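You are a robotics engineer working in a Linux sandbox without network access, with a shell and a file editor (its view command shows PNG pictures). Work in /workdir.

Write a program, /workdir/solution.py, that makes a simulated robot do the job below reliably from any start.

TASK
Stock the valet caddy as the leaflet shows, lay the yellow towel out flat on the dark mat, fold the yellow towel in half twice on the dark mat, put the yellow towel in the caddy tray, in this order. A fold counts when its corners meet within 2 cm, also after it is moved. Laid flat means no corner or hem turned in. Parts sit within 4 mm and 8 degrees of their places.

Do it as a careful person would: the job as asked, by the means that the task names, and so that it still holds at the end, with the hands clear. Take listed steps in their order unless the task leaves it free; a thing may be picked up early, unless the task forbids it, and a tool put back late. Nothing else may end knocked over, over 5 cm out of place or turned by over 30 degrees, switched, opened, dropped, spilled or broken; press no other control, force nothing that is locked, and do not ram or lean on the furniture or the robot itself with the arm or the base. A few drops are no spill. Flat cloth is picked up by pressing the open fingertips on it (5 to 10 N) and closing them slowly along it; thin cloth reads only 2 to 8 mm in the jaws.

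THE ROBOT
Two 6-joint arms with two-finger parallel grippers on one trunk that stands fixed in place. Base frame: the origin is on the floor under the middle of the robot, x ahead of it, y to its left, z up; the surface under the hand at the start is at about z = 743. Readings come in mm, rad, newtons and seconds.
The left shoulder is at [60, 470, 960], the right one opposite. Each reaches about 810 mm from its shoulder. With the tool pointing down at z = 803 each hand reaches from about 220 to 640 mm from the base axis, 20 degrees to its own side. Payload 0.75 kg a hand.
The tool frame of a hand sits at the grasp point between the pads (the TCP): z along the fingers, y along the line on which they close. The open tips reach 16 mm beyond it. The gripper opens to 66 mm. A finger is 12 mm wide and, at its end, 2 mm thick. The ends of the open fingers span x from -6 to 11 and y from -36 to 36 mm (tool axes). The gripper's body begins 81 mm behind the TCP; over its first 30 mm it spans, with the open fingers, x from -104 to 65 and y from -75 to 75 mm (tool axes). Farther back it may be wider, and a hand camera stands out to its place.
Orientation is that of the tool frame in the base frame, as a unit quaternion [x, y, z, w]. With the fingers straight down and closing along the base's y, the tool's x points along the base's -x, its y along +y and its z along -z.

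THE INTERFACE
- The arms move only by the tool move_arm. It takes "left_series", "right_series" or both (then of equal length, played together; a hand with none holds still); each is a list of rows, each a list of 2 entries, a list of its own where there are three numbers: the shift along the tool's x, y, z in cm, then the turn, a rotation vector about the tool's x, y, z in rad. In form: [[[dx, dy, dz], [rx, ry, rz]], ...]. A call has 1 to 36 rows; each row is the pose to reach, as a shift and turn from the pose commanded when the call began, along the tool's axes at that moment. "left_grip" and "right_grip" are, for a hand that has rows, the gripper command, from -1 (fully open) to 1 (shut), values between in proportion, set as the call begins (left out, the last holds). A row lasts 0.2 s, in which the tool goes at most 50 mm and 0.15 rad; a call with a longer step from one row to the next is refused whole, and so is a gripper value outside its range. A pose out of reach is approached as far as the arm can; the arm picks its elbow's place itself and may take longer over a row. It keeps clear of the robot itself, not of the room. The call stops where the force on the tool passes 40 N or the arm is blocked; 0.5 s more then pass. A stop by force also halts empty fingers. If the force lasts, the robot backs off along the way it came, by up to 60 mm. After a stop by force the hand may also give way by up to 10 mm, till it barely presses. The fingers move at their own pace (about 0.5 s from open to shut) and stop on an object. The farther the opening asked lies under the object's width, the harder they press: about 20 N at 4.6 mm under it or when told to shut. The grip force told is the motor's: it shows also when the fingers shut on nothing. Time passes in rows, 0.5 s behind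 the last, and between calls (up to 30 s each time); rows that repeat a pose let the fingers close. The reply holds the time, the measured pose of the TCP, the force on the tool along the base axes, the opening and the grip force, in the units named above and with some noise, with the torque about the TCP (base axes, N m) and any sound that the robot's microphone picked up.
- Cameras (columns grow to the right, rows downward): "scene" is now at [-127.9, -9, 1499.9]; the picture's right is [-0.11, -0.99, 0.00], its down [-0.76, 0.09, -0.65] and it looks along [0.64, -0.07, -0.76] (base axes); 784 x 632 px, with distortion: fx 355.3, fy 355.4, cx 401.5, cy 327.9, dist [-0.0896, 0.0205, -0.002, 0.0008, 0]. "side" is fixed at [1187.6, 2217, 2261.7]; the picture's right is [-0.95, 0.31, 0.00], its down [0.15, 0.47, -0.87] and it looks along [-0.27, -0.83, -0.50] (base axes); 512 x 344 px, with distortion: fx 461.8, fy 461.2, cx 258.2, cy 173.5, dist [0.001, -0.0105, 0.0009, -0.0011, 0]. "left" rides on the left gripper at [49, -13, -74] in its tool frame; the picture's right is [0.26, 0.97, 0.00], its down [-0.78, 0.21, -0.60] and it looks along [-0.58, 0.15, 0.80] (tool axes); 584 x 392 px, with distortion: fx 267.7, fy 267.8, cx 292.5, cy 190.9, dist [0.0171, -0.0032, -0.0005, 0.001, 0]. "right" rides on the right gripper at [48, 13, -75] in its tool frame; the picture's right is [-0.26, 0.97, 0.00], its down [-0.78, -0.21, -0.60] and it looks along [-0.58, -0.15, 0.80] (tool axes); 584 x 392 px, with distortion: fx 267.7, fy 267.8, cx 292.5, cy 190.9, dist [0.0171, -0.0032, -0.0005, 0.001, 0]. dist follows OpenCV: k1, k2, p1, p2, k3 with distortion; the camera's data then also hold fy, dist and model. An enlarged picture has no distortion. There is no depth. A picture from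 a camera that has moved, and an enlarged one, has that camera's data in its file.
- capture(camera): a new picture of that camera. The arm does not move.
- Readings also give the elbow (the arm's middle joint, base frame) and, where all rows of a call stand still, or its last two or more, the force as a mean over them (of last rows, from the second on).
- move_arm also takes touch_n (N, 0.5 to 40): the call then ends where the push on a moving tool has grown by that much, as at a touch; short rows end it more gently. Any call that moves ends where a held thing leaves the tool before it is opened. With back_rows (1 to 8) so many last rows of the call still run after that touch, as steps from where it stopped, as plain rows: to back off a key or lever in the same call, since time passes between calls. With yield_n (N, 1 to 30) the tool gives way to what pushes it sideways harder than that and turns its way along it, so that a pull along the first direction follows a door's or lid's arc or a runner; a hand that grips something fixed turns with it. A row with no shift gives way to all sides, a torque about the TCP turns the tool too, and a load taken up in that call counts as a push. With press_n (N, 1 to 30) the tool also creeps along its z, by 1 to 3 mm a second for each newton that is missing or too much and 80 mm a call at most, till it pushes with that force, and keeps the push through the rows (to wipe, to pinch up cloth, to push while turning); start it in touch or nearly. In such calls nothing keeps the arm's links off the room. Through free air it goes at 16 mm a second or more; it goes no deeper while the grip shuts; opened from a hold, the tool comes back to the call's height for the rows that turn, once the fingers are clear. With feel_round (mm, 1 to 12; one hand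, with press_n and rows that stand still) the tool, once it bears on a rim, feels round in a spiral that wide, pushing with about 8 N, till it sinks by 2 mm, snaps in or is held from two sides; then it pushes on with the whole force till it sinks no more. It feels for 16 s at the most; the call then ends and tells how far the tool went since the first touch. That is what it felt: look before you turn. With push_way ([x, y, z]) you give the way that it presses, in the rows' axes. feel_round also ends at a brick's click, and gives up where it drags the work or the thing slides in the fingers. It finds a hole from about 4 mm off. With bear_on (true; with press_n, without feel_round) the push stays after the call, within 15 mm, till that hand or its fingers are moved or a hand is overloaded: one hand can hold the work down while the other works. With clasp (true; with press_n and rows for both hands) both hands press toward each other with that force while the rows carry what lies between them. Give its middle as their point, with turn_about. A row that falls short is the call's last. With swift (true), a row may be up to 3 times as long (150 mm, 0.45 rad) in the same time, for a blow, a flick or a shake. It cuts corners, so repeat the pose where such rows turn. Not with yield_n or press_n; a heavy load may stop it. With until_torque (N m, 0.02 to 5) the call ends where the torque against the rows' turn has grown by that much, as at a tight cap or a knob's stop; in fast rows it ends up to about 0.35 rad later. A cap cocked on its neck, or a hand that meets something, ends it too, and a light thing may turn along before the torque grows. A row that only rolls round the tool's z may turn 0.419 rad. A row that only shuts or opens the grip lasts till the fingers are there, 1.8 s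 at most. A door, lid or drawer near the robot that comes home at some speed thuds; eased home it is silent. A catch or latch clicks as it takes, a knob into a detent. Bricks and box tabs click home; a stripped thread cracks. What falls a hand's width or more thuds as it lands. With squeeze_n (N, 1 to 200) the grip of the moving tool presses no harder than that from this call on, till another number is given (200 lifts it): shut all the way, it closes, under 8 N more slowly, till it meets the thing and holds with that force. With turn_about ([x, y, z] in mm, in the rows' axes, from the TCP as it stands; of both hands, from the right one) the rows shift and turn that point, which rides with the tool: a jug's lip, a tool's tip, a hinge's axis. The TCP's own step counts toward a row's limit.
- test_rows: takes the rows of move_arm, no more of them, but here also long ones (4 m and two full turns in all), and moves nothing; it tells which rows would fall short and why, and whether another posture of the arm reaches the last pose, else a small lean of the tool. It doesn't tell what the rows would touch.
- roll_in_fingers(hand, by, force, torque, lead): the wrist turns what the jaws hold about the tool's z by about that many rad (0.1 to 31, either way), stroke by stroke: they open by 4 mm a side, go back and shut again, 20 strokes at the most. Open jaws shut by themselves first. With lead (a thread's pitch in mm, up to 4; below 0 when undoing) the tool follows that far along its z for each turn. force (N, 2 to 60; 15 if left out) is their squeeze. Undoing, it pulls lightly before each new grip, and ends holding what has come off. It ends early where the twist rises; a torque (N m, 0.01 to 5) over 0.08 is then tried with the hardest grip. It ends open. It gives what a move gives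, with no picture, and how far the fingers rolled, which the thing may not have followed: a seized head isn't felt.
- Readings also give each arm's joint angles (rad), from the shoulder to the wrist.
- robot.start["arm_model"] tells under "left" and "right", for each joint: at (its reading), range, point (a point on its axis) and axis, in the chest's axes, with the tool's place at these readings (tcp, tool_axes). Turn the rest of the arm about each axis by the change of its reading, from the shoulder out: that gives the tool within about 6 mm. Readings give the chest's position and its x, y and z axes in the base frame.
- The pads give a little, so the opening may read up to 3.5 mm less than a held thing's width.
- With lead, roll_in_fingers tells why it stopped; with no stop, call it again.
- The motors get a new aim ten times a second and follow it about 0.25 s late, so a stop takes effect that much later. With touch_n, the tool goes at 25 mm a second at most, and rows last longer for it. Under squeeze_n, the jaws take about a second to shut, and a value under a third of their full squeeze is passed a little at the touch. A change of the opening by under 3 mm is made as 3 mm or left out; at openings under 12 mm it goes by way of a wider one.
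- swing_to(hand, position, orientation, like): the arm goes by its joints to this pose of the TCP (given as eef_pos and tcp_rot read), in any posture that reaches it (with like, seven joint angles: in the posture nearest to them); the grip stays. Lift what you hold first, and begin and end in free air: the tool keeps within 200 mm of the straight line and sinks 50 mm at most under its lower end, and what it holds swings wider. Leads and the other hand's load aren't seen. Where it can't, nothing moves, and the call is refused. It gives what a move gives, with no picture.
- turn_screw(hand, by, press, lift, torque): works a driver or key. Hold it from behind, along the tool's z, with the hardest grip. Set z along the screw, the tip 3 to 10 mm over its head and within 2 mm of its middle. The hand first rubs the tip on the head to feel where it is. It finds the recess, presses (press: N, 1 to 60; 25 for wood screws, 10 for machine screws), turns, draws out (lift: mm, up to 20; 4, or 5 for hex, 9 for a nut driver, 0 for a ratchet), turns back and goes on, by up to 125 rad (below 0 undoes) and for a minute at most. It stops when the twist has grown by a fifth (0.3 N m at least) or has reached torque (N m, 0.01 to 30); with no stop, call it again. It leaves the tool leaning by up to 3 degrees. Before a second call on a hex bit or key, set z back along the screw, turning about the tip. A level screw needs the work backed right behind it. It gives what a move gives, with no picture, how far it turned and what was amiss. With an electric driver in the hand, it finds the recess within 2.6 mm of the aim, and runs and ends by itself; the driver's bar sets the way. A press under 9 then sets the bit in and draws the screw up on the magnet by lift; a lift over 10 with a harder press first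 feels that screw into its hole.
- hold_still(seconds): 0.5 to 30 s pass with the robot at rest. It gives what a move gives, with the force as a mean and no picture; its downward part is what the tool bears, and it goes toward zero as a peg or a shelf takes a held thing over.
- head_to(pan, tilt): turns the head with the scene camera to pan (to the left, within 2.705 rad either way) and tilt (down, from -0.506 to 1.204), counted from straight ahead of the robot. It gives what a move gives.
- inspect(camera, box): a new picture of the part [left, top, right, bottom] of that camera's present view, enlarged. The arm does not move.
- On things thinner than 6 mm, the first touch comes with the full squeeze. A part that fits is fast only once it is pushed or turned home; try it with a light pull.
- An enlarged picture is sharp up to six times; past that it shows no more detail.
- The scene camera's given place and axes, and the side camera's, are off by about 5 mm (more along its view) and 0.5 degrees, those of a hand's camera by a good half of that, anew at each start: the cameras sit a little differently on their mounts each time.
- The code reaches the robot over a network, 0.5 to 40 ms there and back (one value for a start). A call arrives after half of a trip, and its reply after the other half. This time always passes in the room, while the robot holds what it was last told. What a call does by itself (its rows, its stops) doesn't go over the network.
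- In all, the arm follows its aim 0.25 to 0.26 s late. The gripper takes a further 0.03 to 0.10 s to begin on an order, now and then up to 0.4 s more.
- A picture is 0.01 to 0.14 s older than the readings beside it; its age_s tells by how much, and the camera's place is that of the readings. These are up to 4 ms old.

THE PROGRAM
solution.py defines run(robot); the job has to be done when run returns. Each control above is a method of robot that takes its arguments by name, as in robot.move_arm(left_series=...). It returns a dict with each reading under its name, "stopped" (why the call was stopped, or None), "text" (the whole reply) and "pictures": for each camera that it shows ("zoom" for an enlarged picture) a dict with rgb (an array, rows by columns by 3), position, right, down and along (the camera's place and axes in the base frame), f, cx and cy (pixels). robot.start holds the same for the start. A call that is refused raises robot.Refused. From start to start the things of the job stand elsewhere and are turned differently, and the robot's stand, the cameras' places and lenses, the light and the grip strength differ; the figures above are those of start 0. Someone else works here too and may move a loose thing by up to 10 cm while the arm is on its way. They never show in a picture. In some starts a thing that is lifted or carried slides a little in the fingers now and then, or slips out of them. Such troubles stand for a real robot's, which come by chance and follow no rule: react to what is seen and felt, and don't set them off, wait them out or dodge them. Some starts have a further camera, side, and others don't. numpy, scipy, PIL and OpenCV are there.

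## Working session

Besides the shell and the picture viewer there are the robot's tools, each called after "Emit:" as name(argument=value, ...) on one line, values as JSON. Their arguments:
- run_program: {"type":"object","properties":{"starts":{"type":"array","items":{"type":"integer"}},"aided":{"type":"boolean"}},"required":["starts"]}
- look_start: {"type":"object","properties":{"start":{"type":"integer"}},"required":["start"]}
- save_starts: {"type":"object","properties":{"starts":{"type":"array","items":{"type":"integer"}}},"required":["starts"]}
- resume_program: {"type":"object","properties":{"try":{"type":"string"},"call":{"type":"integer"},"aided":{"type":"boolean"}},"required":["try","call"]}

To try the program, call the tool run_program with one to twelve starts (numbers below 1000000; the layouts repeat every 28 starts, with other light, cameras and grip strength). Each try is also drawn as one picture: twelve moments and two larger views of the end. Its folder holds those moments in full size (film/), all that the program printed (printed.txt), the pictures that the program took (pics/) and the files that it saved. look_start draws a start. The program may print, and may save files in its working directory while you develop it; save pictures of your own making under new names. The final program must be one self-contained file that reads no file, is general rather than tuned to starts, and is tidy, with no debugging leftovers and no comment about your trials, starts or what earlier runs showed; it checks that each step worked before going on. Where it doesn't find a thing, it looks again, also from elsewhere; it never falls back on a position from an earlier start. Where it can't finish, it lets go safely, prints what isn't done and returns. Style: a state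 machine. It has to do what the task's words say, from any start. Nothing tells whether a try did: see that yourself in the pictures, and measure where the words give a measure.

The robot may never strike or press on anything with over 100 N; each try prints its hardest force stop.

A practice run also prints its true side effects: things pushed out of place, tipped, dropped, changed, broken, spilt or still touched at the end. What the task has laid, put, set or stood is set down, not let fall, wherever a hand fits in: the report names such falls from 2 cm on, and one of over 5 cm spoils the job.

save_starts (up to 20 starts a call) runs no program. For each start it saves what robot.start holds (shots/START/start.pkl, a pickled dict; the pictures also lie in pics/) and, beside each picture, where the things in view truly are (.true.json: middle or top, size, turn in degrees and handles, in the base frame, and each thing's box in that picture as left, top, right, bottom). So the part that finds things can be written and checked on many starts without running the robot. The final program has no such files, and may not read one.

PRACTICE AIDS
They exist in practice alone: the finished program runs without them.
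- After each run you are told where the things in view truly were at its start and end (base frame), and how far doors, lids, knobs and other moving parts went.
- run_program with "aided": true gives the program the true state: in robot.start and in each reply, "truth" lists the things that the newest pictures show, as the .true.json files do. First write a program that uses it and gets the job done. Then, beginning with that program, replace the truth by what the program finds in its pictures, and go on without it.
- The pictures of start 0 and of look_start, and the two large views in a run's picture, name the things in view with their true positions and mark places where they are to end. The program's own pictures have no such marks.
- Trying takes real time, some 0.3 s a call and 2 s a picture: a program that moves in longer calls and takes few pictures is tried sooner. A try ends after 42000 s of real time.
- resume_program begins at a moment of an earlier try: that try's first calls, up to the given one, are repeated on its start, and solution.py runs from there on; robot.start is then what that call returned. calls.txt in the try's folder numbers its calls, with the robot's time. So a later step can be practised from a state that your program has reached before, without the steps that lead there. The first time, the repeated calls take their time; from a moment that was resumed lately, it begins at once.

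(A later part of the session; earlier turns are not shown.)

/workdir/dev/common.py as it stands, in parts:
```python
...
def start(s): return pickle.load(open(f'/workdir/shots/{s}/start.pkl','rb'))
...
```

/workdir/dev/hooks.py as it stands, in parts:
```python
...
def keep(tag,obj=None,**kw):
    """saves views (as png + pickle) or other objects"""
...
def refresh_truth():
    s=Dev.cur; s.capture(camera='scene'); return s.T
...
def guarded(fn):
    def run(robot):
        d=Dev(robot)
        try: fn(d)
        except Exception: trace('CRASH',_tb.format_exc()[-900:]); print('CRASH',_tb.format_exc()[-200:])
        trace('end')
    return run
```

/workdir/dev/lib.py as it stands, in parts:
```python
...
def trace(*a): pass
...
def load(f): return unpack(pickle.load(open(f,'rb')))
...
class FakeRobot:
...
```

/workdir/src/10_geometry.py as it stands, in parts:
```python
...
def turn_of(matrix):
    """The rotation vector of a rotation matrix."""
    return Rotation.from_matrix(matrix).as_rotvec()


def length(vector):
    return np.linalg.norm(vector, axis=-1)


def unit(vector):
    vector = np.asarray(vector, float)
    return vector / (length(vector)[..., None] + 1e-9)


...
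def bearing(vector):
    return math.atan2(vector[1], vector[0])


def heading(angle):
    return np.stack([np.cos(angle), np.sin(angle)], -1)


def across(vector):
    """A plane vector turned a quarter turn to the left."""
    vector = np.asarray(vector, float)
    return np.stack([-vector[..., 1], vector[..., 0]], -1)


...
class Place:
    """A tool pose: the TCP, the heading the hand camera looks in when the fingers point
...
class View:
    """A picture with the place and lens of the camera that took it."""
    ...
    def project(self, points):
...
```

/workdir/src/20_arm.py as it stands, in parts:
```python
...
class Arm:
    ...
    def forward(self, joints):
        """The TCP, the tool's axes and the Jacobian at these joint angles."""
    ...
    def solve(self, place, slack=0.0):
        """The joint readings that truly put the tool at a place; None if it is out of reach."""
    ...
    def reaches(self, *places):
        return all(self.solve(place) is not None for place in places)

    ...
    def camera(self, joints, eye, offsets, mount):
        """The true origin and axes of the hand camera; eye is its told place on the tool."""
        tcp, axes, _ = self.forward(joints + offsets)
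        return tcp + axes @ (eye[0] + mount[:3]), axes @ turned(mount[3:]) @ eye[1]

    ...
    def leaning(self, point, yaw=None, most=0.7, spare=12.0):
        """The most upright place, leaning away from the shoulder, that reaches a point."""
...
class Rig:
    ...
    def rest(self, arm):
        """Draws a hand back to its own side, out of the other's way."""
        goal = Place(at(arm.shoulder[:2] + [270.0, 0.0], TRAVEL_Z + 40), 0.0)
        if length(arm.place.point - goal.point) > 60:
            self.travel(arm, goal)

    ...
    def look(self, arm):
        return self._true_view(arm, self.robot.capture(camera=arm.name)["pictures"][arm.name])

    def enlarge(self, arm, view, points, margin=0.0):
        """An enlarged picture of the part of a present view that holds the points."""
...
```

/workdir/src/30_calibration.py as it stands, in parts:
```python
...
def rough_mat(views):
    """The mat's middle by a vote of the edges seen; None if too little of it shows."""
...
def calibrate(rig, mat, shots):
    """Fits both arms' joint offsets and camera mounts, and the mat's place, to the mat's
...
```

```bash
cd /workdir; cat src/00_head.py src/10_geometry.py src/20_arm.py
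```

```text
"""Stocks the valet caddy, then spreads, folds and stows the yellow towel."""
import itertools
import math
from dataclasses import dataclass, field, replace

import cv2
import numpy as np
from scipy import ndimage
from scipy.optimize import least_squares, linear_sum_assignment
from scipy.spatial.transform import Rotation

# Lengths are in mm and angles in rad, in the robot's base frame unless noted.
UP = np.array([0.0, 0.0, 1.0])
MAT_Z = 743.0
BENCH_Z = 740.0
MAT_HALF = np.array([200.0, 210.0])
DECK_X, DECK_Z = 170.0, 835.0       # front edge and top of the robot's own deck
TIP = 16.0                          # the fingertips reach this far beyond the TCP
FULL_OPENING = 66.0
TRAVEL_Z = 1010.0                   # a held bottle clears the standing ones


class Trouble(Exception):
    """A step did not work out; the state machine decides what to do about it."""


# ---------------------------------------------------------------- geometry

def turned(vector):
    """The rotation matrix of a rotation vector."""
    return cv2.Rodrigues(np.asarray(vector, float))[0]


def turn_of(matrix):
    """The rotation vector of a rotation matrix."""
    return Rotation.from_matrix(matrix).as_rotvec()


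def length(vector):
    return np.linalg.norm(vector, axis=-1)


def unit(vector):
    vector = np.asarray(vector, float)
    return vector / (length(vector)[..., None] + 1e-9)


def wrap(angle):
    return (angle + math.pi) % (2 * math.pi) - math.pi


def bearing(vector):
    return math.atan2(vector[1], vector[0])


def heading(angle):
    return np.stack([np.cos(angle), np.sin(angle)], -1)


def across(vector):
    """A plane vector turned a quarter turn to the left."""
    vector = np.asarray(vector, float)
    return np.stack([-vector[..., 1], vector[..., 0]], -1)


def at(xy, z):
    """Plane points raised to the height z."""
    xy = np.asarray(xy, float)[..., :2]
    return np.concatenate([xy, np.broadcast_to(z, xy.shape[:-1])[..., None]], -1)


@dataclass
class Frame:
    """A position and heading on the bench."""
    origin: np.ndarray
    yaw: float

    def world(self, local):
        local = np.asarray(local, float)
        x = heading(self.yaw)
        return self.origin + local[..., :1] * x + local[..., 1:2] * across(x)

    def local(self, world):
        x = heading(self.yaw)
        offset = np.asarray(world, float)[..., :2] - self.origin
        return np.stack([offset @ x, offset @ across(x)], -1)


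@dataclass
class Place:
    """A tool pose: the TCP, the heading the hand camera looks in when the fingers point
    down, and the lean of the fingers from the vertical (direction times angle)."""
    point: np.ndarray
    yaw: float
    lean: np.ndarray = field(default_factory=lambda: np.zeros(2))

    @property
    def axes(self):
        tilt = turned([self.lean[1], -self.lean[0], 0.0])
        return tilt @ turned(self.yaw * UP) @ np.diag([-1.0, 1.0, -1.0])

    @property
    def tip(self):
        return self.point + TIP * self.axes[:, 2]

    def world(self, local):
        return self.point + np.asarray(local, float) @ self.axes.T

    def local(self, world):
        return (np.asarray(world, float) - self.point) @ self.axes

    def shifted(self, shift):
        return replace(self, point=self.point + shift)

    def at_height(self, z):
        return replace(self, point=at(self.point, z))

    def with_tip(self, tip):
        return self.shifted(tip - self.tip)

    def toward(self, other, share):
        return Place(self.point + share * (other.point - self.point),
                     self.yaw + share * (other.yaw - self.yaw),
                     self.lean + share * (other.lean - self.lean))


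class View:
    """A picture with the place and lens of the camera that took it."""

    def __init__(self, picture):
        self.rgb = np.ascontiguousarray(picture["rgb"])
        self.origin = np.array(picture["position"], float)
        u, _, v = np.linalg.svd(np.array([picture["right"], picture["down"], picture["along"]]))
        self.axes = (u @ v).T
        self.lens = np.array([[picture["f"], 0, picture["cx"]],
                              [0, picture.get("fy", picture["f"]), picture["cy"]], [0, 0, 1.0]])
        self.distortion = np.array(picture.get("dist", np.zeros(5)), float)
        self.size = np.array(self.rgb.shape[1::-1])
        self.free = np.ones(self.rgb.shape[:2], bool)       # not hidden by the fingers

    def project(self, points):
        local = (np.asarray(points, float) - self.origin) @ self.axes
        depth = np.maximum(local[..., 2], 1e-3)
        x, y = local[..., 0] / depth, local[..., 1] / depth
        square = np.minimum(x * x + y * y, 4.0)
        k1, k2, p1, p2, k3 = self.distortion
        gain = 1 + square * (k1 + square * (k2 + square * k3))
        x, y = np.clip(x, -9, 9), np.clip(y, -9, 9)
        u = x * gain + 2 * p1 * x * y + p2 * (square + 2 * x * x)
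        v = y * gain + 2 * p2 * x * y + p1 * (square + 2 * y * y)
        return np.stack([u, v], -1) * self.lens.diagonal()[:2] + self.lens[:2, 2]

    def sight(self, pixels):
        """The directions of pixels in the camera's own axes."""
        pixels = np.asarray(pixels, float)
        flat = cv2.undistortPoints(pixels.reshape(-1, 1, 2), self.lens, self.distortion)
        return at(flat.reshape(pixels.shape), 1.0)

    def on_level(self, pixels, z):
        rays = self.sight(pixels) @ self.axes.T
        return self.origin + rays * ((z - self.origin[2]) / np.minimum(rays[..., 2:], -1e-3))

    def sample(self, image, points, outside=0.0):
        return pick(image, self.project(points), outside)

    def sees(self, points):
        return self.sample(self.free.astype(np.float32), points) > 0.99


def pick(image, pixels, outside=0.0):
    """The values of an image at fractional pixels."""
    image = np.asarray(image, np.float32)
    flat = np.asarray(pixels, np.float32).reshape(-1, 2)
    count = len(flat)
    grid = np.resize(flat, (count // 1024 + 1, 1024, 2)) if count else np.zeros((1, 1, 2), np.float32)
    values = cv2.remap(image, grid, None, cv2.INTER_LINEAR, borderValue=(outside,) * 4)
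    return values.reshape(-1, *image.shape[2:])[:count].reshape(pixels.shape[:-1] + image.shape[2:])


def blurred(image, sigma):
    return cv2.GaussianBlur(np.asarray(image, np.float32), (0, 0), sigma)


def disc(radius):
    return cv2.getStructuringElement(cv2.MORPH_ELLIPSE, (2 * int(radius) + 1,) * 2)


def grown(mask, radius):
    return cv2.dilate(mask.astype(np.uint8), disc(radius)) > 0


def shrunk(mask, radius):
    return cv2.erode(mask.astype(np.uint8), disc(radius)) > 0


# ---------------------------------------------------------------- the arms

class Arm:
    """One arm's kinematics, with its calibrated joint offsets and its joints' friction."""

    JOINTS = [0, 1, 3, 4, 5, 6]
    LAG_RISING = np.array([3.0, 10.0, 8.0, 3.0, 2.0, 4.0]) / 1000
    LAG_FALLING = np.array([-3.0, -25.0, -6.0, -3.0, -9.0, -4.0]) / 1000
    LOWEST = np.array([-2.0, -1.2, 0.33, -1.5, 0.2, -2.9])
    HIGHEST = np.array([2.0, 1.15, 2.7, 1.5, 2.1, 2.9])

    def __init__(self, name, start):
        model, chest = start["arm_model"][name], np.array(start["chest position"])
        self.name = name
        self.side = 1.0 if name == "left" else -1.0
        self.home = np.array(model["at"])[self.JOINTS]
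        self.home_axes = unit(np.array(model["axis"])[self.JOINTS])
        self.home_points = np.array(model["point"])[self.JOINTS] + chest
        self.home_tcp = np.array(model["tcp"]) + chest
        self.home_tool = Rotation.from_matrix(np.array(model["tool_axes"]).T).as_matrix()
        self.shoulder = self.home_points[1]
        self.offsets = np.zeros(6)      # true joint angles less the readings
        self.mount = np.zeros(6)        # the camera's shift and turn on its mount
        self.lag = np.zeros(6)          # commanded joint angles less the readings
        self.holding = False
        self.read(start)

    def read(self, reply):
        rough = np.array(reply[self.name + "_joint angles"])[self.JOINTS]
        self.told_point = np.array(reply[self.name + "_eef_pos"])
        self.told_axes = Rotation.from_quat(reply[self.name + "_tcp_rot"]).as_matrix()
        self.joints = self.refine(self.told_point, self.told_axes, rough)[0]
        self.width = reply[self.name + "_width"]
        self.force = np.array(reply[self.name + "_contact_force"])

    def forward(self, joints):
        """The TCP, the tool's axes and the Jacobian at these joint angles."""
        turn, shift = np.eye(3), np.zeros(3)
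        axes, points = [], []
        for axis, point, angle in zip(self.home_axes, self.home_points, joints - self.home):
            axes.append(turn @ axis)
            points.append(turn @ point + shift)
            turn = turn @ turned(axis * angle)
            shift = points[-1] - turn @ point
        tcp = turn @ self.home_tcp + shift
        jacobian = np.hstack([np.cross(axes, tcp - np.array(points)), axes]).T
        return tcp, turn @ self.home_tool, jacobian

    def refine(self, point, axes, joints):
        for _ in range(20):
            tcp, tool, jacobian = self.forward(joints)
            error = np.r_[point - tcp, turn_of(axes @ tool.T)]
            if length(error[:3]) < 0.05 and length(error[3:]) < 2e-4:
                return joints, True
            step = np.linalg.lstsq(jacobian, error, rcond=None)[0]
            joints = joints + step * min(1.0, 0.5 / np.abs(step).max())
        return joints, False

    def azimuth(self, point):
        return bearing(point[:2] - self.shoulder[:2])

    def solve(self, place, slack=0.0):
        """The joint readings that truly put the tool at a place; None if it is out of reach."""
        axes = place.axes
        wrist = place.point - length(self.home_tcp - self.home_points[4]) * axes[:, 2]
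        if length(wrist - self.shoulder) > length(np.diff(self.home_points[[1, 2, 4]], axis=0)).sum():
            return None
        azimuth = self.azimuth(wrist)
        seed = np.array([-self.side * azimuth, 0.3, 1.3, 0.0, 1.2, self.side * (place.yaw - azimuth)])
        joints, found = self.refine(place.point, axes, seed)
        joints = joints - self.offsets
        within = np.all(joints > self.LOWEST - slack) and np.all(joints < self.HIGHEST + slack)
        return joints if found and within else None

    def reaches(self, *places):
        return all(self.solve(place) is not None for place in places)

    @property
    def place(self):
        """Where the tool truly is."""
        tcp, axes, _ = self.forward(self.joints + self.offsets)
        lean = unit(axes[:2, 2]) * math.acos(np.clip(-axes[2, 2], -1, 1))
        upright = turned([-lean[1], lean[0], 0.0]) @ axes
        near = self.side * (self.joints[5] + self.joints[3] - self.joints[0])
        return Place(tcp, near + wrap(bearing(-upright[:, 0]) - near), lean)

    def lag_after(self, lag, step):
        """The friction's lag once the joints have been asked to turn by a step."""
        share = np.clip(np.abs(step) / 0.003, 0, 1)
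        return lag + share * (np.where(step > 0, self.LAG_RISING, self.LAG_FALLING) - lag)

    def camera(self, joints, eye, offsets, mount):
        """The true origin and axes of the hand camera; eye is its told place on the tool."""
        tcp, axes, _ = self.forward(joints + offsets)
        return tcp + axes @ (eye[0] + mount[:3]), axes @ turned(mount[3:]) @ eye[1]

    def eye(self, view):
        return self.told_axes.T @ (view.origin - self.told_point), self.told_axes.T @ view.axes

    def finger_outlines(self):
        """For each finger, points in the tool's axes whose hull encloses it."""
        half = self.width / 2
        shape = np.array([[x, y, z] for z, xs, ys in FINGER_SECTIONS for x in xs for y in ys])
        return [(shape + [0, half, 0]) * [1, side, 1] for side in (1, -1)]

    def leaning(self, point, yaw=None, most=0.7, spare=12.0):
        """The most upright place, leaning away from the shoulder, that reaches a point."""
        way = unit(point[:2] - self.shoulder[:2])
        for angle in np.arange(0.0, most + 0.01, 0.05):
            place = Place(np.array(point, float), bearing(way) if yaw is None else yaw, way * angle)
            if self.reaches(place.shifted(at(way * spare, spare))):
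                return place
        raise Trouble(f"the {self.name} hand does not reach {np.round(point)}")

    def within_reach(self, place):
        """A place in free air, leaning further outward if that is needed to reach it."""
        way = unit(place.point[:2] - self.shoulder[:2])
        for angle in np.arange(0.0, 1.2, 0.05):
            leant = replace(place, lean=place.lean + way * angle)
            if self.reaches(leant, leant.shifted(at(way * 8, 0.0))):
                return leant
        raise Trouble(f"the {self.name} hand does not reach {np.round(place.point)}")


# A finger's cross sections in the tool's axes: z, its extent in x, and in y beyond the pad.
FINGER_SECTIONS = [(17.0, (-7.0, 7.0), (0.0, 3.0)),
                   (-45.0, (-17.0, 17.0), (0.0, 36.0))]


class Rig:
    """The robot's controls in terms of true places."""

    def __init__(self, robot):
        self.robot = robot
        self.left, self.right = self.arms = [Arm(name, robot.start) for name in ("left", "right")]

    def other(self, arm):
        return self.right if arm is self.left else self.left

    def _read(self, reply):
        for arm in self.arms:
            arm.read(reply)
        return reply

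    def wait(self, seconds):
        self._read(self.robot.hold_still(seconds=seconds))

    @staticmethod
    def _steps(paths, speed):
        """The paths cut into rows, with the same number of rows for each arm."""
        steps = {arm: [] for arm in paths}
        starts = {arm: arm.place for arm in paths}
        for goals in zip(*paths.values()):
            goals = dict(zip(paths, goals))
            count = max(max(length(goal.point - starts[arm].point),
                            330 * length(turn_of(goal.axes @ starts[arm].axes.T)),
                            330 * abs(goal.yaw - starts[arm].yaw))
                        for arm, goal in goals.items()) / (0.2 * speed)
            count = max(1, math.ceil(count))
            for arm, goal in goals.items():
                steps[arm] += [starts[arm].toward(goal, (i + 1) / count) for i in range(count)]
            starts = goals
        return steps

    def move(self, paths, speed=200.0, opening=None, pause=0, **options):
        """Takes each arm through its places (mm a second); returns why it stopped, or None."""
        paths = {arm: path if isinstance(path, list) else [path] for arm, path in paths.items()}
        plans = {}
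        for arm, steps in self._steps(paths, speed).items():
            plans[arm] = [arm.solve(step, slack=0.1) for step in steps + steps[-1:] * pause]
            if any(joints is None for joints in plans[arm]):
                raise Trouble(f"a way is out of the {arm.name} hand's reach")
        count = len(next(iter(plans.values())))
        for first in range(0, count, 36):
            call = dict(options)
            lags = {}
            for arm, plan in plans.items():
                call[arm.name + "_series"], lags[arm] = self._rows(arm, plan[first:first + 36])
            stopped = self._call(call, plans, opening)
            for arm, lag in lags.items():
                arm.lag = lag * (0.0 if stopped else 1.0)
            if stopped:
                return stopped
        return None

    @staticmethod
    def _rows(arm, plan):
        """Rows that lead the joints by their friction's lag, and the lag at their end."""
        origin, axes, _ = arm.forward(arm.joints + arm.lag)
        rows, lag, last = [], arm.lag, arm.joints
        shift, turn = np.zeros(3), np.eye(3)
        for joints in plan:
            lag, last = arm.lag_after(lag, joints - last), joints
            tcp, tool, _ = arm.forward(joints + lag)
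            step, swing = axes.T @ (tcp - origin) - shift, turn_of(turn.T @ axes.T @ tool)
            share = 1 / max(1.0, length(step) / 49, length(swing) / 0.147)
            shift, turn = shift + share * step, turn @ turned(share * swing)
            rows.append([(shift / 10).tolist(), turn_of(turn).tolist()])
        return rows, lag

    def _call(self, call, arms, opening):
        if opening is not None:
            for arm in arms:
                call[arm.name + "_grip"] = float(np.clip(1 - 2 * opening / FULL_OPENING, -1, 1))
        try:
            reply = self._read(self.robot.move_arm(**call))
        except self.robot.Refused as refusal:
            raise Trouble(f"a move was refused: {refusal}") from None
        return reply["stopped"] or ("out of reach" if "out of reach" in reply["text"] else None)

    def stay(self, arms, rows=1, opening=None, **options):
        """Rows that stand still, to work the fingers or to press."""
        call = {arm.name + "_series": [[[0, 0, 0], [0, 0, 0]]] * rows for arm in arms}
        return self._call({**call, **options}, arms, opening)

    def go(self, paths, **options):
        """A move that has to reach its end."""
        stopped = self.move(paths, **options)
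        if stopped:
            raise Trouble(f"a move ended early: {stopped}")

    def travel(self, arm, goal, height=TRAVEL_Z, **options):
        """Goes up, over and down to a place."""
        here = arm.place
        path = [goal]
        if goal.point[2] < height - 5:
            path.insert(0, arm.within_reach(goal.at_height(height)))
        if here.point[2] < height - 15:
            path.insert(0, arm.within_reach(here.at_height(height)))
        self.go({arm: path}, **options)

    def rest(self, arm):
        """Draws a hand back to its own side, out of the other's way."""
        goal = Place(at(arm.shoulder[:2] + [270.0, 0.0], TRAVEL_Z + 40), 0.0)
        if length(arm.place.point - goal.point) > 60:
            self.travel(arm, goal)

    def _true_view(self, arm, picture):
        view = View(picture)
        view.joints, view.eye = arm.joints, arm.eye(view)
        view.origin, view.axes = arm.camera(arm.joints, view.eye, arm.offsets, arm.mount)
        hidden = np.zeros(view.free.shape, np.uint8)
        for outline in arm.finger_outlines():
            pixels = view.project(arm.place.world(outline)).clip(-5000, 5000)
            cv2.fillConvexPoly(hidden, cv2.convexHull(pixels.round().astype(np.int32)), 1)
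        view.free = ~grown(hidden, 0.02 * view.lens[0, 0])
        return view

    def look(self, arm):
        return self._true_view(arm, self.robot.capture(camera=arm.name)["pictures"][arm.name])

    def enlarge(self, arm, view, points, margin=0.0):
        """An enlarged picture of the part of a present view that holds the points."""
        pixels = view.project(points).reshape(-1, 2)
        low = np.clip(pixels.min(0) - margin, 0, view.size - 12)
        high = np.clip(pixels.max(0) + margin, low + 10, view.size - 1)
        reply = self.robot.inspect(camera=arm.name, box=[int(v) for v in (*low, *high)])
        return self._true_view(arm, reply["pictures"]["zoom"])
```

```bash
cd /workdir; cat src/30_calibration.py dev/build.py dev/hooks.py dev/lib.py
```

```text
# ---------------------------------------------------------------- calibration on the mat

def mat_edge_pixels(view):
    """Pixels where dark grey meets the bench's beige, each with a step to its light side."""
    colour = blurred(view.rgb, 1.2)
    light = colour.mean(2)
    slope = np.dstack(np.gradient(light)[::-1])
    steep = length(slope)
    rows, columns = np.nonzero((steep > 0.07 * light + 2) & view.free)
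    pixels, normal = np.c_[columns, rows].astype(float), unit(slope[rows, columns])
    before, here, after = (pick(steep, pixels + k * normal) for k in (-1, 0, 1))
    crest = (here > before) & (here >= after)
    pixels += normal * ((before - after) / np.minimum(2 * (before - 2 * here + after), -1e-3))[:, None]
    for reach in (4, 6):
        dark, bright = pick(colour, pixels - reach * normal), pick(colour, pixels + reach * normal) + 1
        ratio = dark / bright
        crest &= (ratio.mean(1) > 0.2) & (ratio.mean(1) < 0.62)
        crest &= (ratio[:, 2] > 1.08 * ratio[:, 0]) & (ratio[:, 2] < 1.9 * ratio[:, 0])
        crest &= (ratio[:, 1] > 0.97 * ratio[:, 0]) & (ratio[:, 1] < ratio[:, 2])
        crest &= bright[:, 0] > 1.02 * bright[:, 2]
    return pixels[crest], normal[crest]


def mat_edge_points(view):
    """Those pixels laid on the mat's level, with their outward normals there."""
    pixels, normal = mat_edge_pixels(view)
    if len(pixels) == 0:
        return pixels, pixels, pixels
    points = view.on_level(pixels, MAT_Z)
    along = unit((view.on_level(pixels + across(normal), MAT_Z) - points)[:, :2])
    near = length(points - view.origin) < 3.0 * (view.origin[2] - MAT_Z)
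    return pixels[near], points[near, :2], across(along)[near]


def rough_mat(views):
    """The mat's middle by a vote of the edges seen; None if too little of it shows."""
    found = [mat_edge_points(view)[1:] for view in views]
    points, normals = (np.vstack(part) for part in zip(*found))
    middle = []
    for axis, (low, high) in enumerate([(DECK_X + 130, 700), (-350, 350)]):
        square = np.abs(normals[:, axis]) > 0.9
        votes = points[square, axis] - np.sign(normals[square, axis]) * MAT_HALF[axis]
        counts, bins = np.histogram(votes, np.arange(low, high, 5.0))
        counts = ndimage.gaussian_filter1d(counts.astype(float), 5, mode="constant") * 12
        if counts.max() < 40:
            return None
        middle.append(bins[counts.argmax()])
    return Frame(np.array(middle), 0.0)


def calibrate(rig, mat, shots):
    """Fits both arms' joint offsets and camera mounts, and the mat's place, to the mat's
    edges in the shots (pairs of arm and view). Returns the mat and the misfit in pixels."""
    spread = np.r_[np.tile([.015, .015, .02, .05, .05, .05, 3, 3, 4, .005, .005, .005], 2), 200, 200, .1]
    guess = np.r_[np.zeros(24), mat.origin, mat.yaw]
    sides = np.array([[1.0, 0.0], [0.0, 1.0], [-1.0, 0.0], [0.0, -1.0]])

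    def unpack(values, arm):
        part = values[12 * rig.arms.index(arm):][:12]
        return part[:6], part[6:], Frame(values[24:26], values[26])

    def misfits(values, matches):
        errors = []
        for (arm, view), (sights, side) in zip(shots, matches):
            offsets, mount, frame = unpack(values, arm)
            origin, axes = arm.camera(view.joints, view.eye, offsets, mount)
            outward = frame.world(sides) - frame.origin
            facing = ((origin[:2] - frame.world(sides * MAT_HALF)) * outward).sum(1) > 0
            edges = at(frame.world(sides * MAT_HALF), np.where(facing, BENCH_Z, MAT_Z))
            planes = unit(np.cross(at(across(outward), 0.0), edges - origin)) @ axes
            errors.append((sights * planes[side]).sum(1) * view.lens[0, 0])
        return np.concatenate(errors)

    values = guess.copy()
    for gate, scale in ((110, 20.0), (50, 6.0), (18, 2.0), (6, 0.6)):
        matches = []
        for arm, view in shots:
            offsets, mount, frame = unpack(values, arm)
            view.origin, view.axes = arm.camera(view.joints, view.eye, offsets, mount)
            pixels, points, normals = mat_edge_points(view)
            local = frame.local(points)
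            fit = frame.local(frame.origin + normals) @ sides.T
            side = fit.argmax(1)
            beyond = ((local - (sides * MAT_HALF)[side]) * sides[side]).sum(1)
            keep = (fit.max(1, initial=0) > 0.9) & (np.abs(beyond) < gate)
            keep &= np.all(np.abs(local) < MAT_HALF + gate, 1)
            sights = unit(view.sight(pixels[keep])) if keep.any() else np.zeros((0, 3))
            matches.append((sights[::3], side[keep][::3]))

        def cost(trial):
            errors = misfits(trial, matches) / scale
            return np.r_[0.4 * np.sign(errors) * np.sqrt(np.log1p(errors ** 2)), (trial - guess) / spread]

        values = least_squares(cost, values, x_scale=spread, max_nfev=15).x
    for arm in rig.arms:
        arm.offsets, arm.mount, mat = unpack(values, arm)
    seen = {arm: sum(len(side) for (own, _), (_, side) in zip(shots, matches) if own is arm)
            for arm in rig.arms}
    if min(seen.values()) < 200:
        return mat, math.inf
    return mat, float(np.median(np.abs(misfits(values, matches))))


"""build.py [exp.py|final]  -> /workdir/solution.py"""
import sys,glob,re
mode=sys.argv[1]
src=''.join(open(f).read() for f in sorted(glob.glob('/workdir/src/*.py')))
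if mode=='final':
    src='\n'.join(l for l in src.split('\n') if not l.rstrip().endswith('# dev')).rstrip()+'\n'
else:
    src+='\n'+open('/workdir/dev/hooks.py').read()+'\n'+open(mode).read()
compile(src,'solution.py','exec')
open('/workdir/solution.py','w').write(src)
# ---- development hooks
import pickle as _pickle, time as _time, os as _os, traceback as _tb
class Dev:
    cur=None
    def __init__(s,robot):
        s._r=robot; s.start=robot.start; s.Refused=robot.Refused; s.n=0; s.t=robot.start.get('time',0); s.t0=_time.time()
        s.f=open('log.txt','w'); s.T={}; s.calls=open('calls.pkl','wb'); Dev.cur=s; s._note('start',{},robot.start); s.k=0; s.pics=[]
        _os.makedirs('dbg',exist_ok=True)
    def _note(s,name,kw,r):
        for t in r.get('truth') or []: s.T[t['name']]=t
        s.t=r.get('time',s.t)
        _pickle.dump((s.n,name,kw,{k:v for k,v in r.items() if k!='pictures'}),s.calls); s.calls.flush()
    def __getattr__(s,name):
        def call(**kw):
            s.n+=1; r=getattr(s._r,name)(**kw); s._note(name,kw,r)
            extra=[l for l in r['text'].split('\n') if any(w in l for w in ('stopped','reach','sound','heard','left the','slip','thud','click')) and 'as much as was asked' not in l]
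            if extra and name!='test_rows': trace('   !',name,' | '.join(extra)[:260])
            return r
        return call
def _fmt(a):
    if isinstance(a,np.ndarray): return str(np.round(a.astype(float),1 if np.abs(a).max(initial=0)>5 else 2).tolist()).replace(' ','')
    if isinstance(a,(float,np.floating)): return '%.2f'%a
    if isinstance(a,(list,tuple)): return '['+','.join(_fmt(x) for x in a)+']'
    return str(a)
def trace(*a):
    s=Dev.cur; print(f'[{s.n} {s.t:.0f}s {_time.time()-s.t0:.0f}r]',*[_fmt(x) for x in a],file=s.f,flush=True)
def keep(tag,obj=None,**kw):
    """saves views (as png + pickle) or other objects"""
    s=Dev.cur; s.k+=1; base=f'dbg/{s.k:03d}_{tag}'
    def pack(o):
        if isinstance(o,View):
            d=dict(o.__dict__); d['rgb']=cv2.imencode('.png',o.rgb)[1]; d['free']=cv2.imencode('.png',o.free.astype(np.uint8))[1]
            return ('View',{k:v for k,v in d.items() if k in('rgb','free','origin','axes','lens','distortion','size','joints','eye')})
        if isinstance(o,(Frame,Place)): return (type(o).__name__,dict(o.__dict__))
        if isinstance(o,Arm): return o.name
        if isinstance(o,(list,tuple)): return [pack(x) for x in o]
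        if isinstance(o,dict): return {pack(k):pack(x) for k,x in o.items()}
        return o
    _pickle.dump(dict(obj=pack(obj),truth=dict(s.T),n=s.n,**pack(kw)),open(base+'.pkl','wb'))
def refresh_truth():
    s=Dev.cur; s.capture(camera='scene'); return s.T
def snap(tag,c,h):
    """scene zoom for my own eyes"""
    s=Dev.cur; v=View(s.start['pictures']['scene']) if 'scene' in s.start['pictures'] else getattr(s,'_sv',None) if '_sv' in s.__dict__ else None
    if v is None: v=s._sv=View(s.capture(camera='scene')['pictures']['scene'])
    P=np.array([[c[0]+a*h[0],c[1]+b*h[1],c[2]+e*h[2]] for a in (-1,1) for b in (-1,1) for e in (-1,1)])
    uv=v.project(P); lo=np.maximum(uv.min(0),0); hi=np.minimum(uv.max(0),[783,631])
    z=View(s.inspect(camera='scene',box=[int(lo[0]),int(lo[1]),int(hi[0]),int(hi[1])])['pictures']['zoom']); keep(tag,z); return z
def guarded(fn):
    def run(robot):
        d=Dev(robot)
        try: fn(d)
        except Exception: trace('CRASH',_tb.format_exc()[-900:]); print('CRASH',_tb.format_exc()[-200:])
        trace('end')
    return run
"""offline access to the program's code and to kept data"""
import glob,pickle,sys,os,json
import numpy as np, cv2
sys.path.insert(0,'/workdir/dev')
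from common import truth,start,loadpic,grid
np.set_printoptions(linewidth=200,suppress=True,precision=2)
def trace(*a): pass
def keep(*a,**k): pass
for _f in sorted(glob.glob('/workdir/src/*.py')): exec(compile(open(_f).read(),_f,'exec'),globals())
def unpack(o):
    if isinstance(o,tuple) and len(o)==2 and isinstance(o[0],str):
        if o[0]=='View':
            v=View.__new__(View); v.__dict__.update(o[1]); v.rgb=cv2.imdecode(v.rgb,1); v.free=cv2.imdecode(v.free,0)>0; return v
        if o[0] in('Frame','Place'): return globals()[o[0]](**o[1])
    if isinstance(o,list): return [unpack(x) for x in o]
    if isinstance(o,dict): return {k:unpack(x) for k,x in o.items()}
    return o
def load(f): return unpack(pickle.load(open(f,'rb')))
def kept(run,tag): return [load(f) for f in sorted(glob.glob(f'{run}/dbg/*_{tag}.pkl'))]
def calls(run):
    out=[]; f=open(run+'/calls.pkl','rb')
    while True:
        try: out.append(pickle.load(f))
        except Exception: return out
def runs(n): return sorted(glob.glob(f'/workdir/runs/{n:03d}_*'),key=lambda r:int(r.split('start')[-1].split('_')[0]) if r.split('start')[-1].split('_')[0].isdigit() else 0)
class FakeRobot:
    def __init__(s,st): s.start=st
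```

View /workdir/start0/pics/000_scene.png

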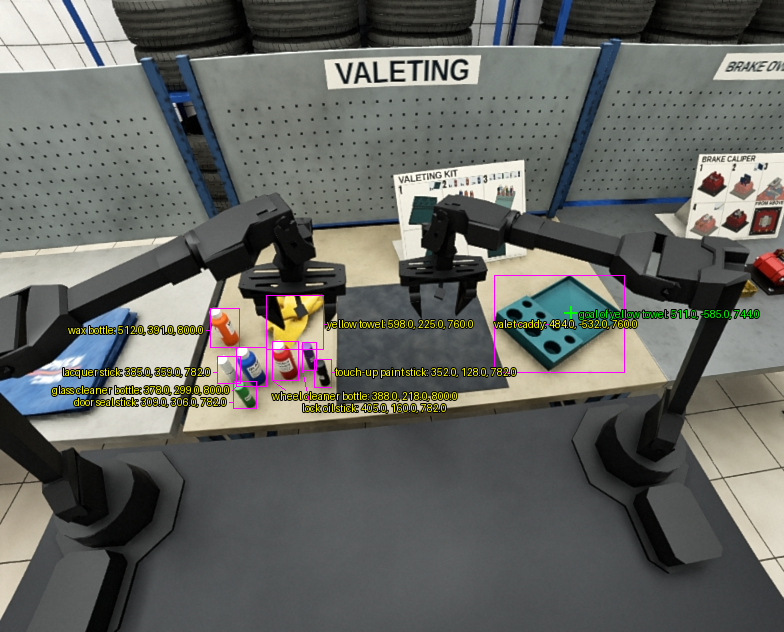

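```bash
cd /workdir; cat dev/common.py; cat shots/0/pics/*scene*.true.json 2>/dev/null | python3 -c "
import json,sys
d=json.load(sys.stdin)
for t in (d if isinstance(d,list) else d.get('things',d)): print(json.dumps(t)[:600])
"; ls shots/0 shots/0/pics
```

```text
import pickle, json, glob, os, sys
import numpy as np, cv2
def truth(s):
    T={}
    for c in ['side','left','right','scene']:
        try:
            for t in json.load(open(f'/workdir/shots/{s}/pics/000_{c}.true.json'))['things']: T[t['name']]=t
        except FileNotFoundError: pass
    return T
def start(s): return pickle.load(open(f'/workdir/shots/{s}/start.pkl','rb'))
def loadpic(p):
    p=p.replace('.png','').replace('.json','')
    d=json.load(open(p+'.json'))
    for k in ('position','right','down','along','dist'):
        if k in d: d[k]=np.array(d[k],float)
    d['rgb']=cv2.imread(p+'.png')[:,:,::-1].copy()
    return d
def grid(ims,cols,path,size=None,labels=None):
    if size is None: size=(ims[0].shape[1],ims[0].shape[0])
    out=[]
    for i,im in enumerate(ims):
        if im.ndim==2: im=np.dstack([im]*3)
        k=min(size[0]/im.shape[1],size[1]/im.shape[0])
        r=cv2.resize(im,(int(im.shape[1]*k),int(im.shape[0]*k)),interpolation=cv2.INTER_AREA if k<1 else cv2.INTER_LINEAR)
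        c=np.zeros((size[1],size[0],3),np.uint8); c[:r.shape[0],:r.shape[1]]=r
        if labels is not None: cv2.putText(c,str(labels[i]),(3,14),0,0.45,(255,0,0),1,cv2.LINE_AA)
        out.append(c)
    while len(out)%cols: out.append(np.zeros_like(out[0]))
    cv2.imwrite(path,np.vstack([np.hstack(out[i:i+cols]) for i in range(0,len(out),cols)])[:,:,::-1])
from scipy.spatial.transform import Rotation as Rot
from scipy.optimize import least_squares
class C:
    def __init__(s,p):
        s.rgb=p['rgb']; s.pos=np.array(p['position'],float)
        R=np.array([p['right'],p['down'],p['along']],float); u,_,v=np.linalg.svd(R); s.R=u@v
        s.K=np.array([[p['f'],0,p['cx']],[0,p.get('fy',p['f']),p['cy']],[0,0,1]]); s.d=np.array(p.get('dist',np.zeros(5)),float)
    def proj(s,P):
        P=np.asarray(P,float); q=(P.reshape(-1,3)-s.pos)@s.R.T
        x=q[:,0]/q[:,2]; y=q[:,1]/q[:,2]; r=x*x+y*y; k1,k2,p1,p2,k3=s.d
        f=1+r*(k1+r*(k2+r*k3))
        u=(x*f+2*p1*x*y+p2*(r+2*x*x))*s.K[0,0]+s.K[0,2]; v=(y*f+p1*(r+2*y*y)+2*p2*x*y)*s.K[1,1]+s.K[1,2]
        u[(q[:,2]<=1)|(r>4)]=-1e4
        return np.stack([u,v],1).reshape(P.shape[:-1]+(2,))
    def ray(s,uv):
        n=cv2.undistortPoints(np.asarray(uv,float).reshape(-1,1,2),s.K,s.d).reshape(-1,2)
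        return np.c_[n,np.ones(len(n))]@s.R
    def plane(s,uv,z):
        r=s.ray(uv); return s.pos+r*((z-s.pos[2])/r[:,2])[:,None]
    def moved(s,d):
        import copy; c=copy.copy(s); c.pos=s.pos+d[:3]; c.R=s.R@Rot.from_rotvec(d[3:6]).as_matrix().T; return c
    def ortho(s,x0,x1,y0,y1,z,res=1.):
        xs=np.arange(x1,x0,-res); ys=np.arange(y1,y0,-res); X,Y=np.meshgrid(xs,ys,indexing='ij')
        uv=s.proj(np.dstack([X,Y,np.full_like(X,z)])).astype(np.float32)
        return cv2.remap(s.rgb,uv[...,0],uv[...,1],cv2.INTER_LINEAR)
def matcorners(c,ctr):
    g=c.rgb.astype(np.float32).mean(2); out=[]; lines=[]
    cs=np.array([[ctr[0]+a*200,ctr[1]+b*210,743] for a,b in((1,1),(1,-1),(-1,-1),(-1,1))],float)
    from scipy.ndimage import map_coordinates, gaussian_filter1d
    for i in range(4):
        a,b=cs[i],cs[(i+1)%4]; n=np.cross([0,0,1],b-a); n/=np.linalg.norm(n)
        t=np.linspace(.1,.9,40); o=np.arange(-25,25,.25)
        P=a+(b-a)*t[:,None,None]+n*o[None,:,None]; uv=c.proj(P)
        v=gaussian_filter1d(map_coordinates(g,[uv[...,1],uv[...,0]],order=1),3,axis=1,order=1)
        k=v.argmax(1); pts=uv[np.arange(40),k].astype(np.float32)
        l=cv2.fitLine(pts,cv2.DIST_HUBER,0,.01,.01).ravel(); lines.append(np.cross([l[2],l[3],1],[l[2]+l[0],l[3]+l[1],1]))
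    for i in range(4):
        p=np.cross(lines[i-1],lines[i]); out.append(p[:2]/p[2])
    return np.array(out)
{"name": "valet caddy", "centre": [484.0, -532.0, 760.0], "size": [204.0, 322.0, 40.0], "yaw": 27.0, "tilt": 0, "foot_top_z": [740.0, 780.0], "box": [494, 275, 624, 372]}
{"name": "glass cleaner bottle", "centre": [378.0, 299.0, 800.0], "size": [42.0, 42.0, 120.0], "yaw": 156.0, "tilt": 0, "foot_top_z": [740.0, 860.0], "box": [236, 347, 266, 386]}
{"name": "wax bottle", "centre": [512.0, 391.0, 800.0], "size": [42.0, 42.0, 120.0], "yaw": -160.0, "tilt": 0, "foot_top_z": [740.0, 860.0], "box": [210, 308, 239, 347]}
{"name": "wheel cleaner bottle", "centre": [388.0, 218.0, 800.0], "size": [42.0, 42.0, 120.0], "yaw": -94.0, "tilt": 0, "foot_top_z": [740.0, 860.0], "box": [272, 341, 298, 380]}
{"name": "touch-up paint stick", "centre": [352.0, 128.0, 782.0], "size": [25.0, 25.0, 85.0], "yaw": 45.0, "tilt": 0, "foot_top_z": [740.0, 825.0], "box": [314, 359, 331, 387]}
{"name": "lacquer stick", "centre": [385.0, 359.0, 782.0], "size": [25.0, 25.0, 85.0], "yaw": -57.0, "tilt": 0, "foot_top_z": [740.0, 825.0], "box": [217, 356, 240, 383]}
{"name": "door seal stick", "centre": [309.0, 306.0, 782.0], "size": [25.0, 25.0, 85.0], "yaw": 166.0, "tilt": 0, "foot_top_z": [740.0, 825.0], "box": [233, 381, 256, 408]}
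{"name": "lock oil stick", "centre": [405.0, 160.0, 782.0], "size": [25.0, 25.0, 85.0], "yaw": -21.0, "tilt": 0, "foot_top_z": [740.0, 825.0], "box": [302, 342, 316, 370]}
{"name": "yellow towel", "centre": [598.0, 225.0, 760.0], "corners": [[533.0, 294.0, 757.0], [453.0, 243.0, 741.0], [629.0, 139.0, 747.0], [700.0, 210.0, 757.0]], "top_z": 803.0, "own_corners": [[612.0, 260.0, 741.0], [672.0, 174.0, 741.0], [700.0, 210.0, 757.0], [453.0, 243.0, 741.0]], "lies_open": 0.25, "box": [266, 295, 323, 349]}
{"name": "dark mat", "top": [485.0, -110.0, 743.0], "size": [416.0, 396.0], "yaw": -90.0}
{"name": "caddy tray", "top": [511.0, -585.0, 744.0], "size": [192.0, 192.0], "yaw": 27.0}
shots/0:
pics
start.pkl

shots/0/pics:
000_left.json
000_left.png
000_left.true.json
000_right.json
000_right.png
000_right.true.json
000_scene.json
000_scene.png
000_scene.true.json
000_side.json
000_side.png
000_side.true.json
```

```bash
cd /workdir; cat > dev/design.py <<'E'
from lib import *
st=start(0); rig=Rig(FakeRobot(st)); arm=rig.left
v0=View(st['pictures']['left']); eye=arm.eye(v0)
rng=np.random.default_rng(0)
spread=np.array([.015,.015,.02,.05,.05,.05,3,3,4,.005,.005,.005])
def place_of(c,mat):
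    daz,r,z,roll,lo,ls=c
    az=bearing(mat-arm.shoulder[:2])+daz; w=heading(az)
    return Place(at(arm.shoulder[:2]+r*w,z),az+roll,lo*w+ls*across(w))
def cam(j,p): return arm.camera(j,eye,p[:6],p[6:12])
def jac(f):
    o,A=f(np.zeros(12)); J=[]
    for i in range(12):
        d=np.zeros(12); d[i]=spread[i]*.01; o2,A2=f(d); J.append(np.r_[o2-o,turn_of(A2@A.T)]/d[i])
    return o,A,np.array(J).T
def matjac(o,mat):
    M=np.zeros((6,3)); M[0,0]=M[1,1]=-1; M[:3,2]=-np.cross(UP,o-at(mat,0.)); M[5,2]=-1; return M
t=np.linspace(-1,1,30)
def info(c,mat):
    p=place_of(c,mat); j=arm.solve(p)
    if j is None: return None
    o,A,J=jac(lambda d:cam(j,d))
    if o[2]<1000: return None
    v0.origin,v0.axes=o,A; L=np.zeros((6,6))
    for s in ([1,0],[0,1],[-1,0],[0,-1]):
        s=np.array(s,float); P=at(mat+s*MAT_HALF+t[:,None]*across(s)*MAT_HALF,743.)
        uv=v0.project(P); ok=(uv>8).all(1)&(uv<v0.size-8).all(1)&(length(P-o)<2.6*(o[2]-743))
        ok&=~((uv[:,1]>150)&(np.abs(uv[:,0]-300)<25+(uv[:,1]-150)*.85))
        if s[0]<0: ok&=(o[0]-(o[0]-P[:,0])*(o[2]-835)/(o[2]-743)>185)
        if ok.sum()<5: continue
        n=unit(np.cross(at(across(s),0.),P[0]-o)); d=P[ok]-o; r=length(d)[:,None]
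        G=np.c_[-np.tile(n,(len(d),1))/r,np.cross(n,d)/r]*267/0.7
        L+=G.T@G*(.3 if s[1]>0 else 1)
    S=np.diag([.8]*3+[.002]*3)**2
    L=L@np.linalg.inv(np.eye(6)+S@L); F=np.c_[J,matjac(o,mat)]
    return F.T@L@F
mats=[np.array(m,float) for m in [(435,-60),(385,40),(485,-160),(485,160),(385,-160)]]
work=[]
for xy in [(300,200),(500,300),(350,500),(450,0),(300,0),(580,100),(550,450)]:
    for dy in (-1.2,0,1.2):
        p=arm.leaning(at(xy,770.)); p=replace(p,yaw=p.yaw+dy); j=arm.solve(p)
        if j is not None: work.append(jac(lambda d:arm.forward(j+d[:6])[:2]))
def crit(L,mat):
    C=np.linalg.inv(L+np.diag(1/np.r_[spread,8,8,.015]**2)); e=0
    for o,A,J in work:
        F=np.c_[J,matjac(o,mat)]*np.array([1,1,1,150,150,100])[:,None]; e+=np.trace(F@C@F.T)
    return e/len(work)+np.trace(C[6:9,6:9])
cands=[]
while len(cands)<500:
    c=np.round([rng.uniform(-.5,.6),rng.uniform(280,620),rng.uniform(950,1150),rng.uniform(-2.7,2.7),rng.uniform(-.5,.9),rng.uniform(-.5,.5)],1); c[1:3]=np.round(c[1:3],-1)
    if any(place_of(c,m).point[0]>m[0]+60 or place_of(c,m).point[0]<200 for m in mats): continue
    I=[info(c,m) for m in mats]
    if all(i is not None for i in I): cands.append((c,I))
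ch=[]
def tot(ch): return np.mean([crit(sum(cands[k][1][i] for k in ch),m) for i,m in enumerate(mats)])
for n in range(8):
    e=[tot(ch+[k]) for k in range(len(cands))]; ch.append(int(np.argmin(e))); print(n+1,np.sqrt(min(e)),cands[ch[-1]][0])
E
cd dev; time python3 design.py
```

```text
1 10.06209055790817 [   0.2  480.  1020.    -1.7    0.3   -0.2]
2 6.308310657386775 [   0.2  350.  1020.    -2.7    0.8    0.3]
3 3.9496271081584946 [  0.5 320.  970.   -0.2  -0.2  -0.2]
4 3.09903264873093 [ -0.1 610.  980.    1.9   0.3   0. ]
5 2.6544203177605583 [   0.6  330.  1040.    -2.     0.1   -0.5]
6 2.3939747338145936 [   0.1  310.  1070.    -1.1   -0.5   -0.5]
7 2.194559365661552 [   0.6  280.  1050.    -1.7    0.8   -0.2]
8 2.0252753445772207 [  0.  560.  950.    2.3   0.9  -0.4]
real	0m24.579s
user	0m24.469s
sys	0m0.108s
```

```bash
cd /workdir; cat >> src/30_calibration.py <<'E'
# Looks at the mat for the left hand, mirrored for the right: the bearing off the mat as seen
# from the shoulder, the distance, the height, the roll, and the lean outward and to the left.
SURVEY = [(0.0, 560, 960, 2.3, 0.9, -0.4), (-0.1, 600, 980, 1.9, 0.3, 0.0),
          (0.5, 320, 980, -0.2, -0.2, -0.2), (0.1, 310, 1070, -1.1, -0.5, -0.5),
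          (0.2, 480, 1020, -1.7, 0.3, -0.2), (0.6, 280, 1050, -1.7, 0.8, -0.2),
          (0.6, 330, 1040, -2.0, 0.1, -0.5), (0.2, 350, 1020, -2.6, 0.8, 0.3)]


def survey(rig, arm, middle, stretch=1.0):
    """Looks at the mat from many sides; returns pairs of arm and view."""
    shots = []
    for swing, distance, z, roll, outward, sideways in SURVEY:
        azimuth = arm.azimuth(middle) + arm.side * swing
        way = heading(azimuth)
        place = Place(at(arm.shoulder[:2] + stretch * distance * way, z), azimuth + arm.side * roll,
                      outward * way + arm.side * sideways * across(way))
        if arm.reaches(place):
            rig.go({arm: place}, opening=0.0, pause=2)
            shots.append((arm, rig.look(arm)))
    rig.rest(arm)
    return shots


E
cat > exp/e1.py <<'E'
def main(robot):
    rig=Rig(robot); L,R=rig.arms
    mat=rough_mat([View(p) for k,p in robot.start['pictures'].items() if k!='side'])
    trace('rough',mat.origin if mat else None)
    mid=mat.origin if mat else np.array([430.,0.])
    for a in rig.arms: rig.rest(a)
    shots=survey(rig,L,mid)+survey(rig,R,mid)
    keep('survey',shots)
    mat=rough_mat([v for a,v in shots]); trace('rough2',mat.origin)
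    mat,mis=calibrate(rig,mat,shots)
    T=refresh_truth()
    trace('cal',mat.origin,mat.yaw*1000,mis,T['dark mat']['top'],L.offsets*1000,L.mount,R.offsets*1000,R.mount)
    print(np.round(mat.origin-T['dark mat']['top'][:2],1),round(mat.yaw,3),round(mis,2))
    keep('cal',dict(mat=mat,L=(L.offsets,L.mount),R=(R.offsets,R.mount)))
    vs=[]
    for p in [Place(np.array([250,250,1060.]),0.),Place(np.array([250,450,1060.]),0.),Place(np.array([330,150,1060.]),1.2),Place(np.array([330,550,1060.]),-1.2),Place(np.array([400,350,1060.]),2.2,np.array([.4,-.4]))]:
        rig.go({L:p},pause=2); trace('err',L.place.point-p.point,(L.place.yaw-p.yaw)*1000,(L.place.lean-p.lean)*1000); vs.append(rig.look(L))
    keep('items',vs); rig.rest(L); vs=[]
    for p in [Place(np.array([300,-470,1040.]),0.),Place(np.array([430,-330,1000.]),-1.4),Place(np.array([430,-600,1000.]),1.4)]:
        rig.go({R:p},pause=2); trace('err',R.place.point-p.point,(R.place.yaw-p.yaw)*1000,(R.place.lean-p.lean)*1000); vs.append(rig.look(R))
        c=np.array(T['valet caddy']['centre']); vs.append(rig.enlarge(R,vs[-1],c+np.array([[a,b,0] for a in(-150,150) for b in(-150,150)])))
    keep('caddy',vs)
    p=Place(at(mat.origin+[20,-150],960.),0.,np.array([.6,0])); rig.go({R:p},pause=2); v=rig.look(R); keep('leaflet',[v])
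run=guarded(main)
E
python3 dev/build.py exp/e1.py
```

```text
(no output)
```

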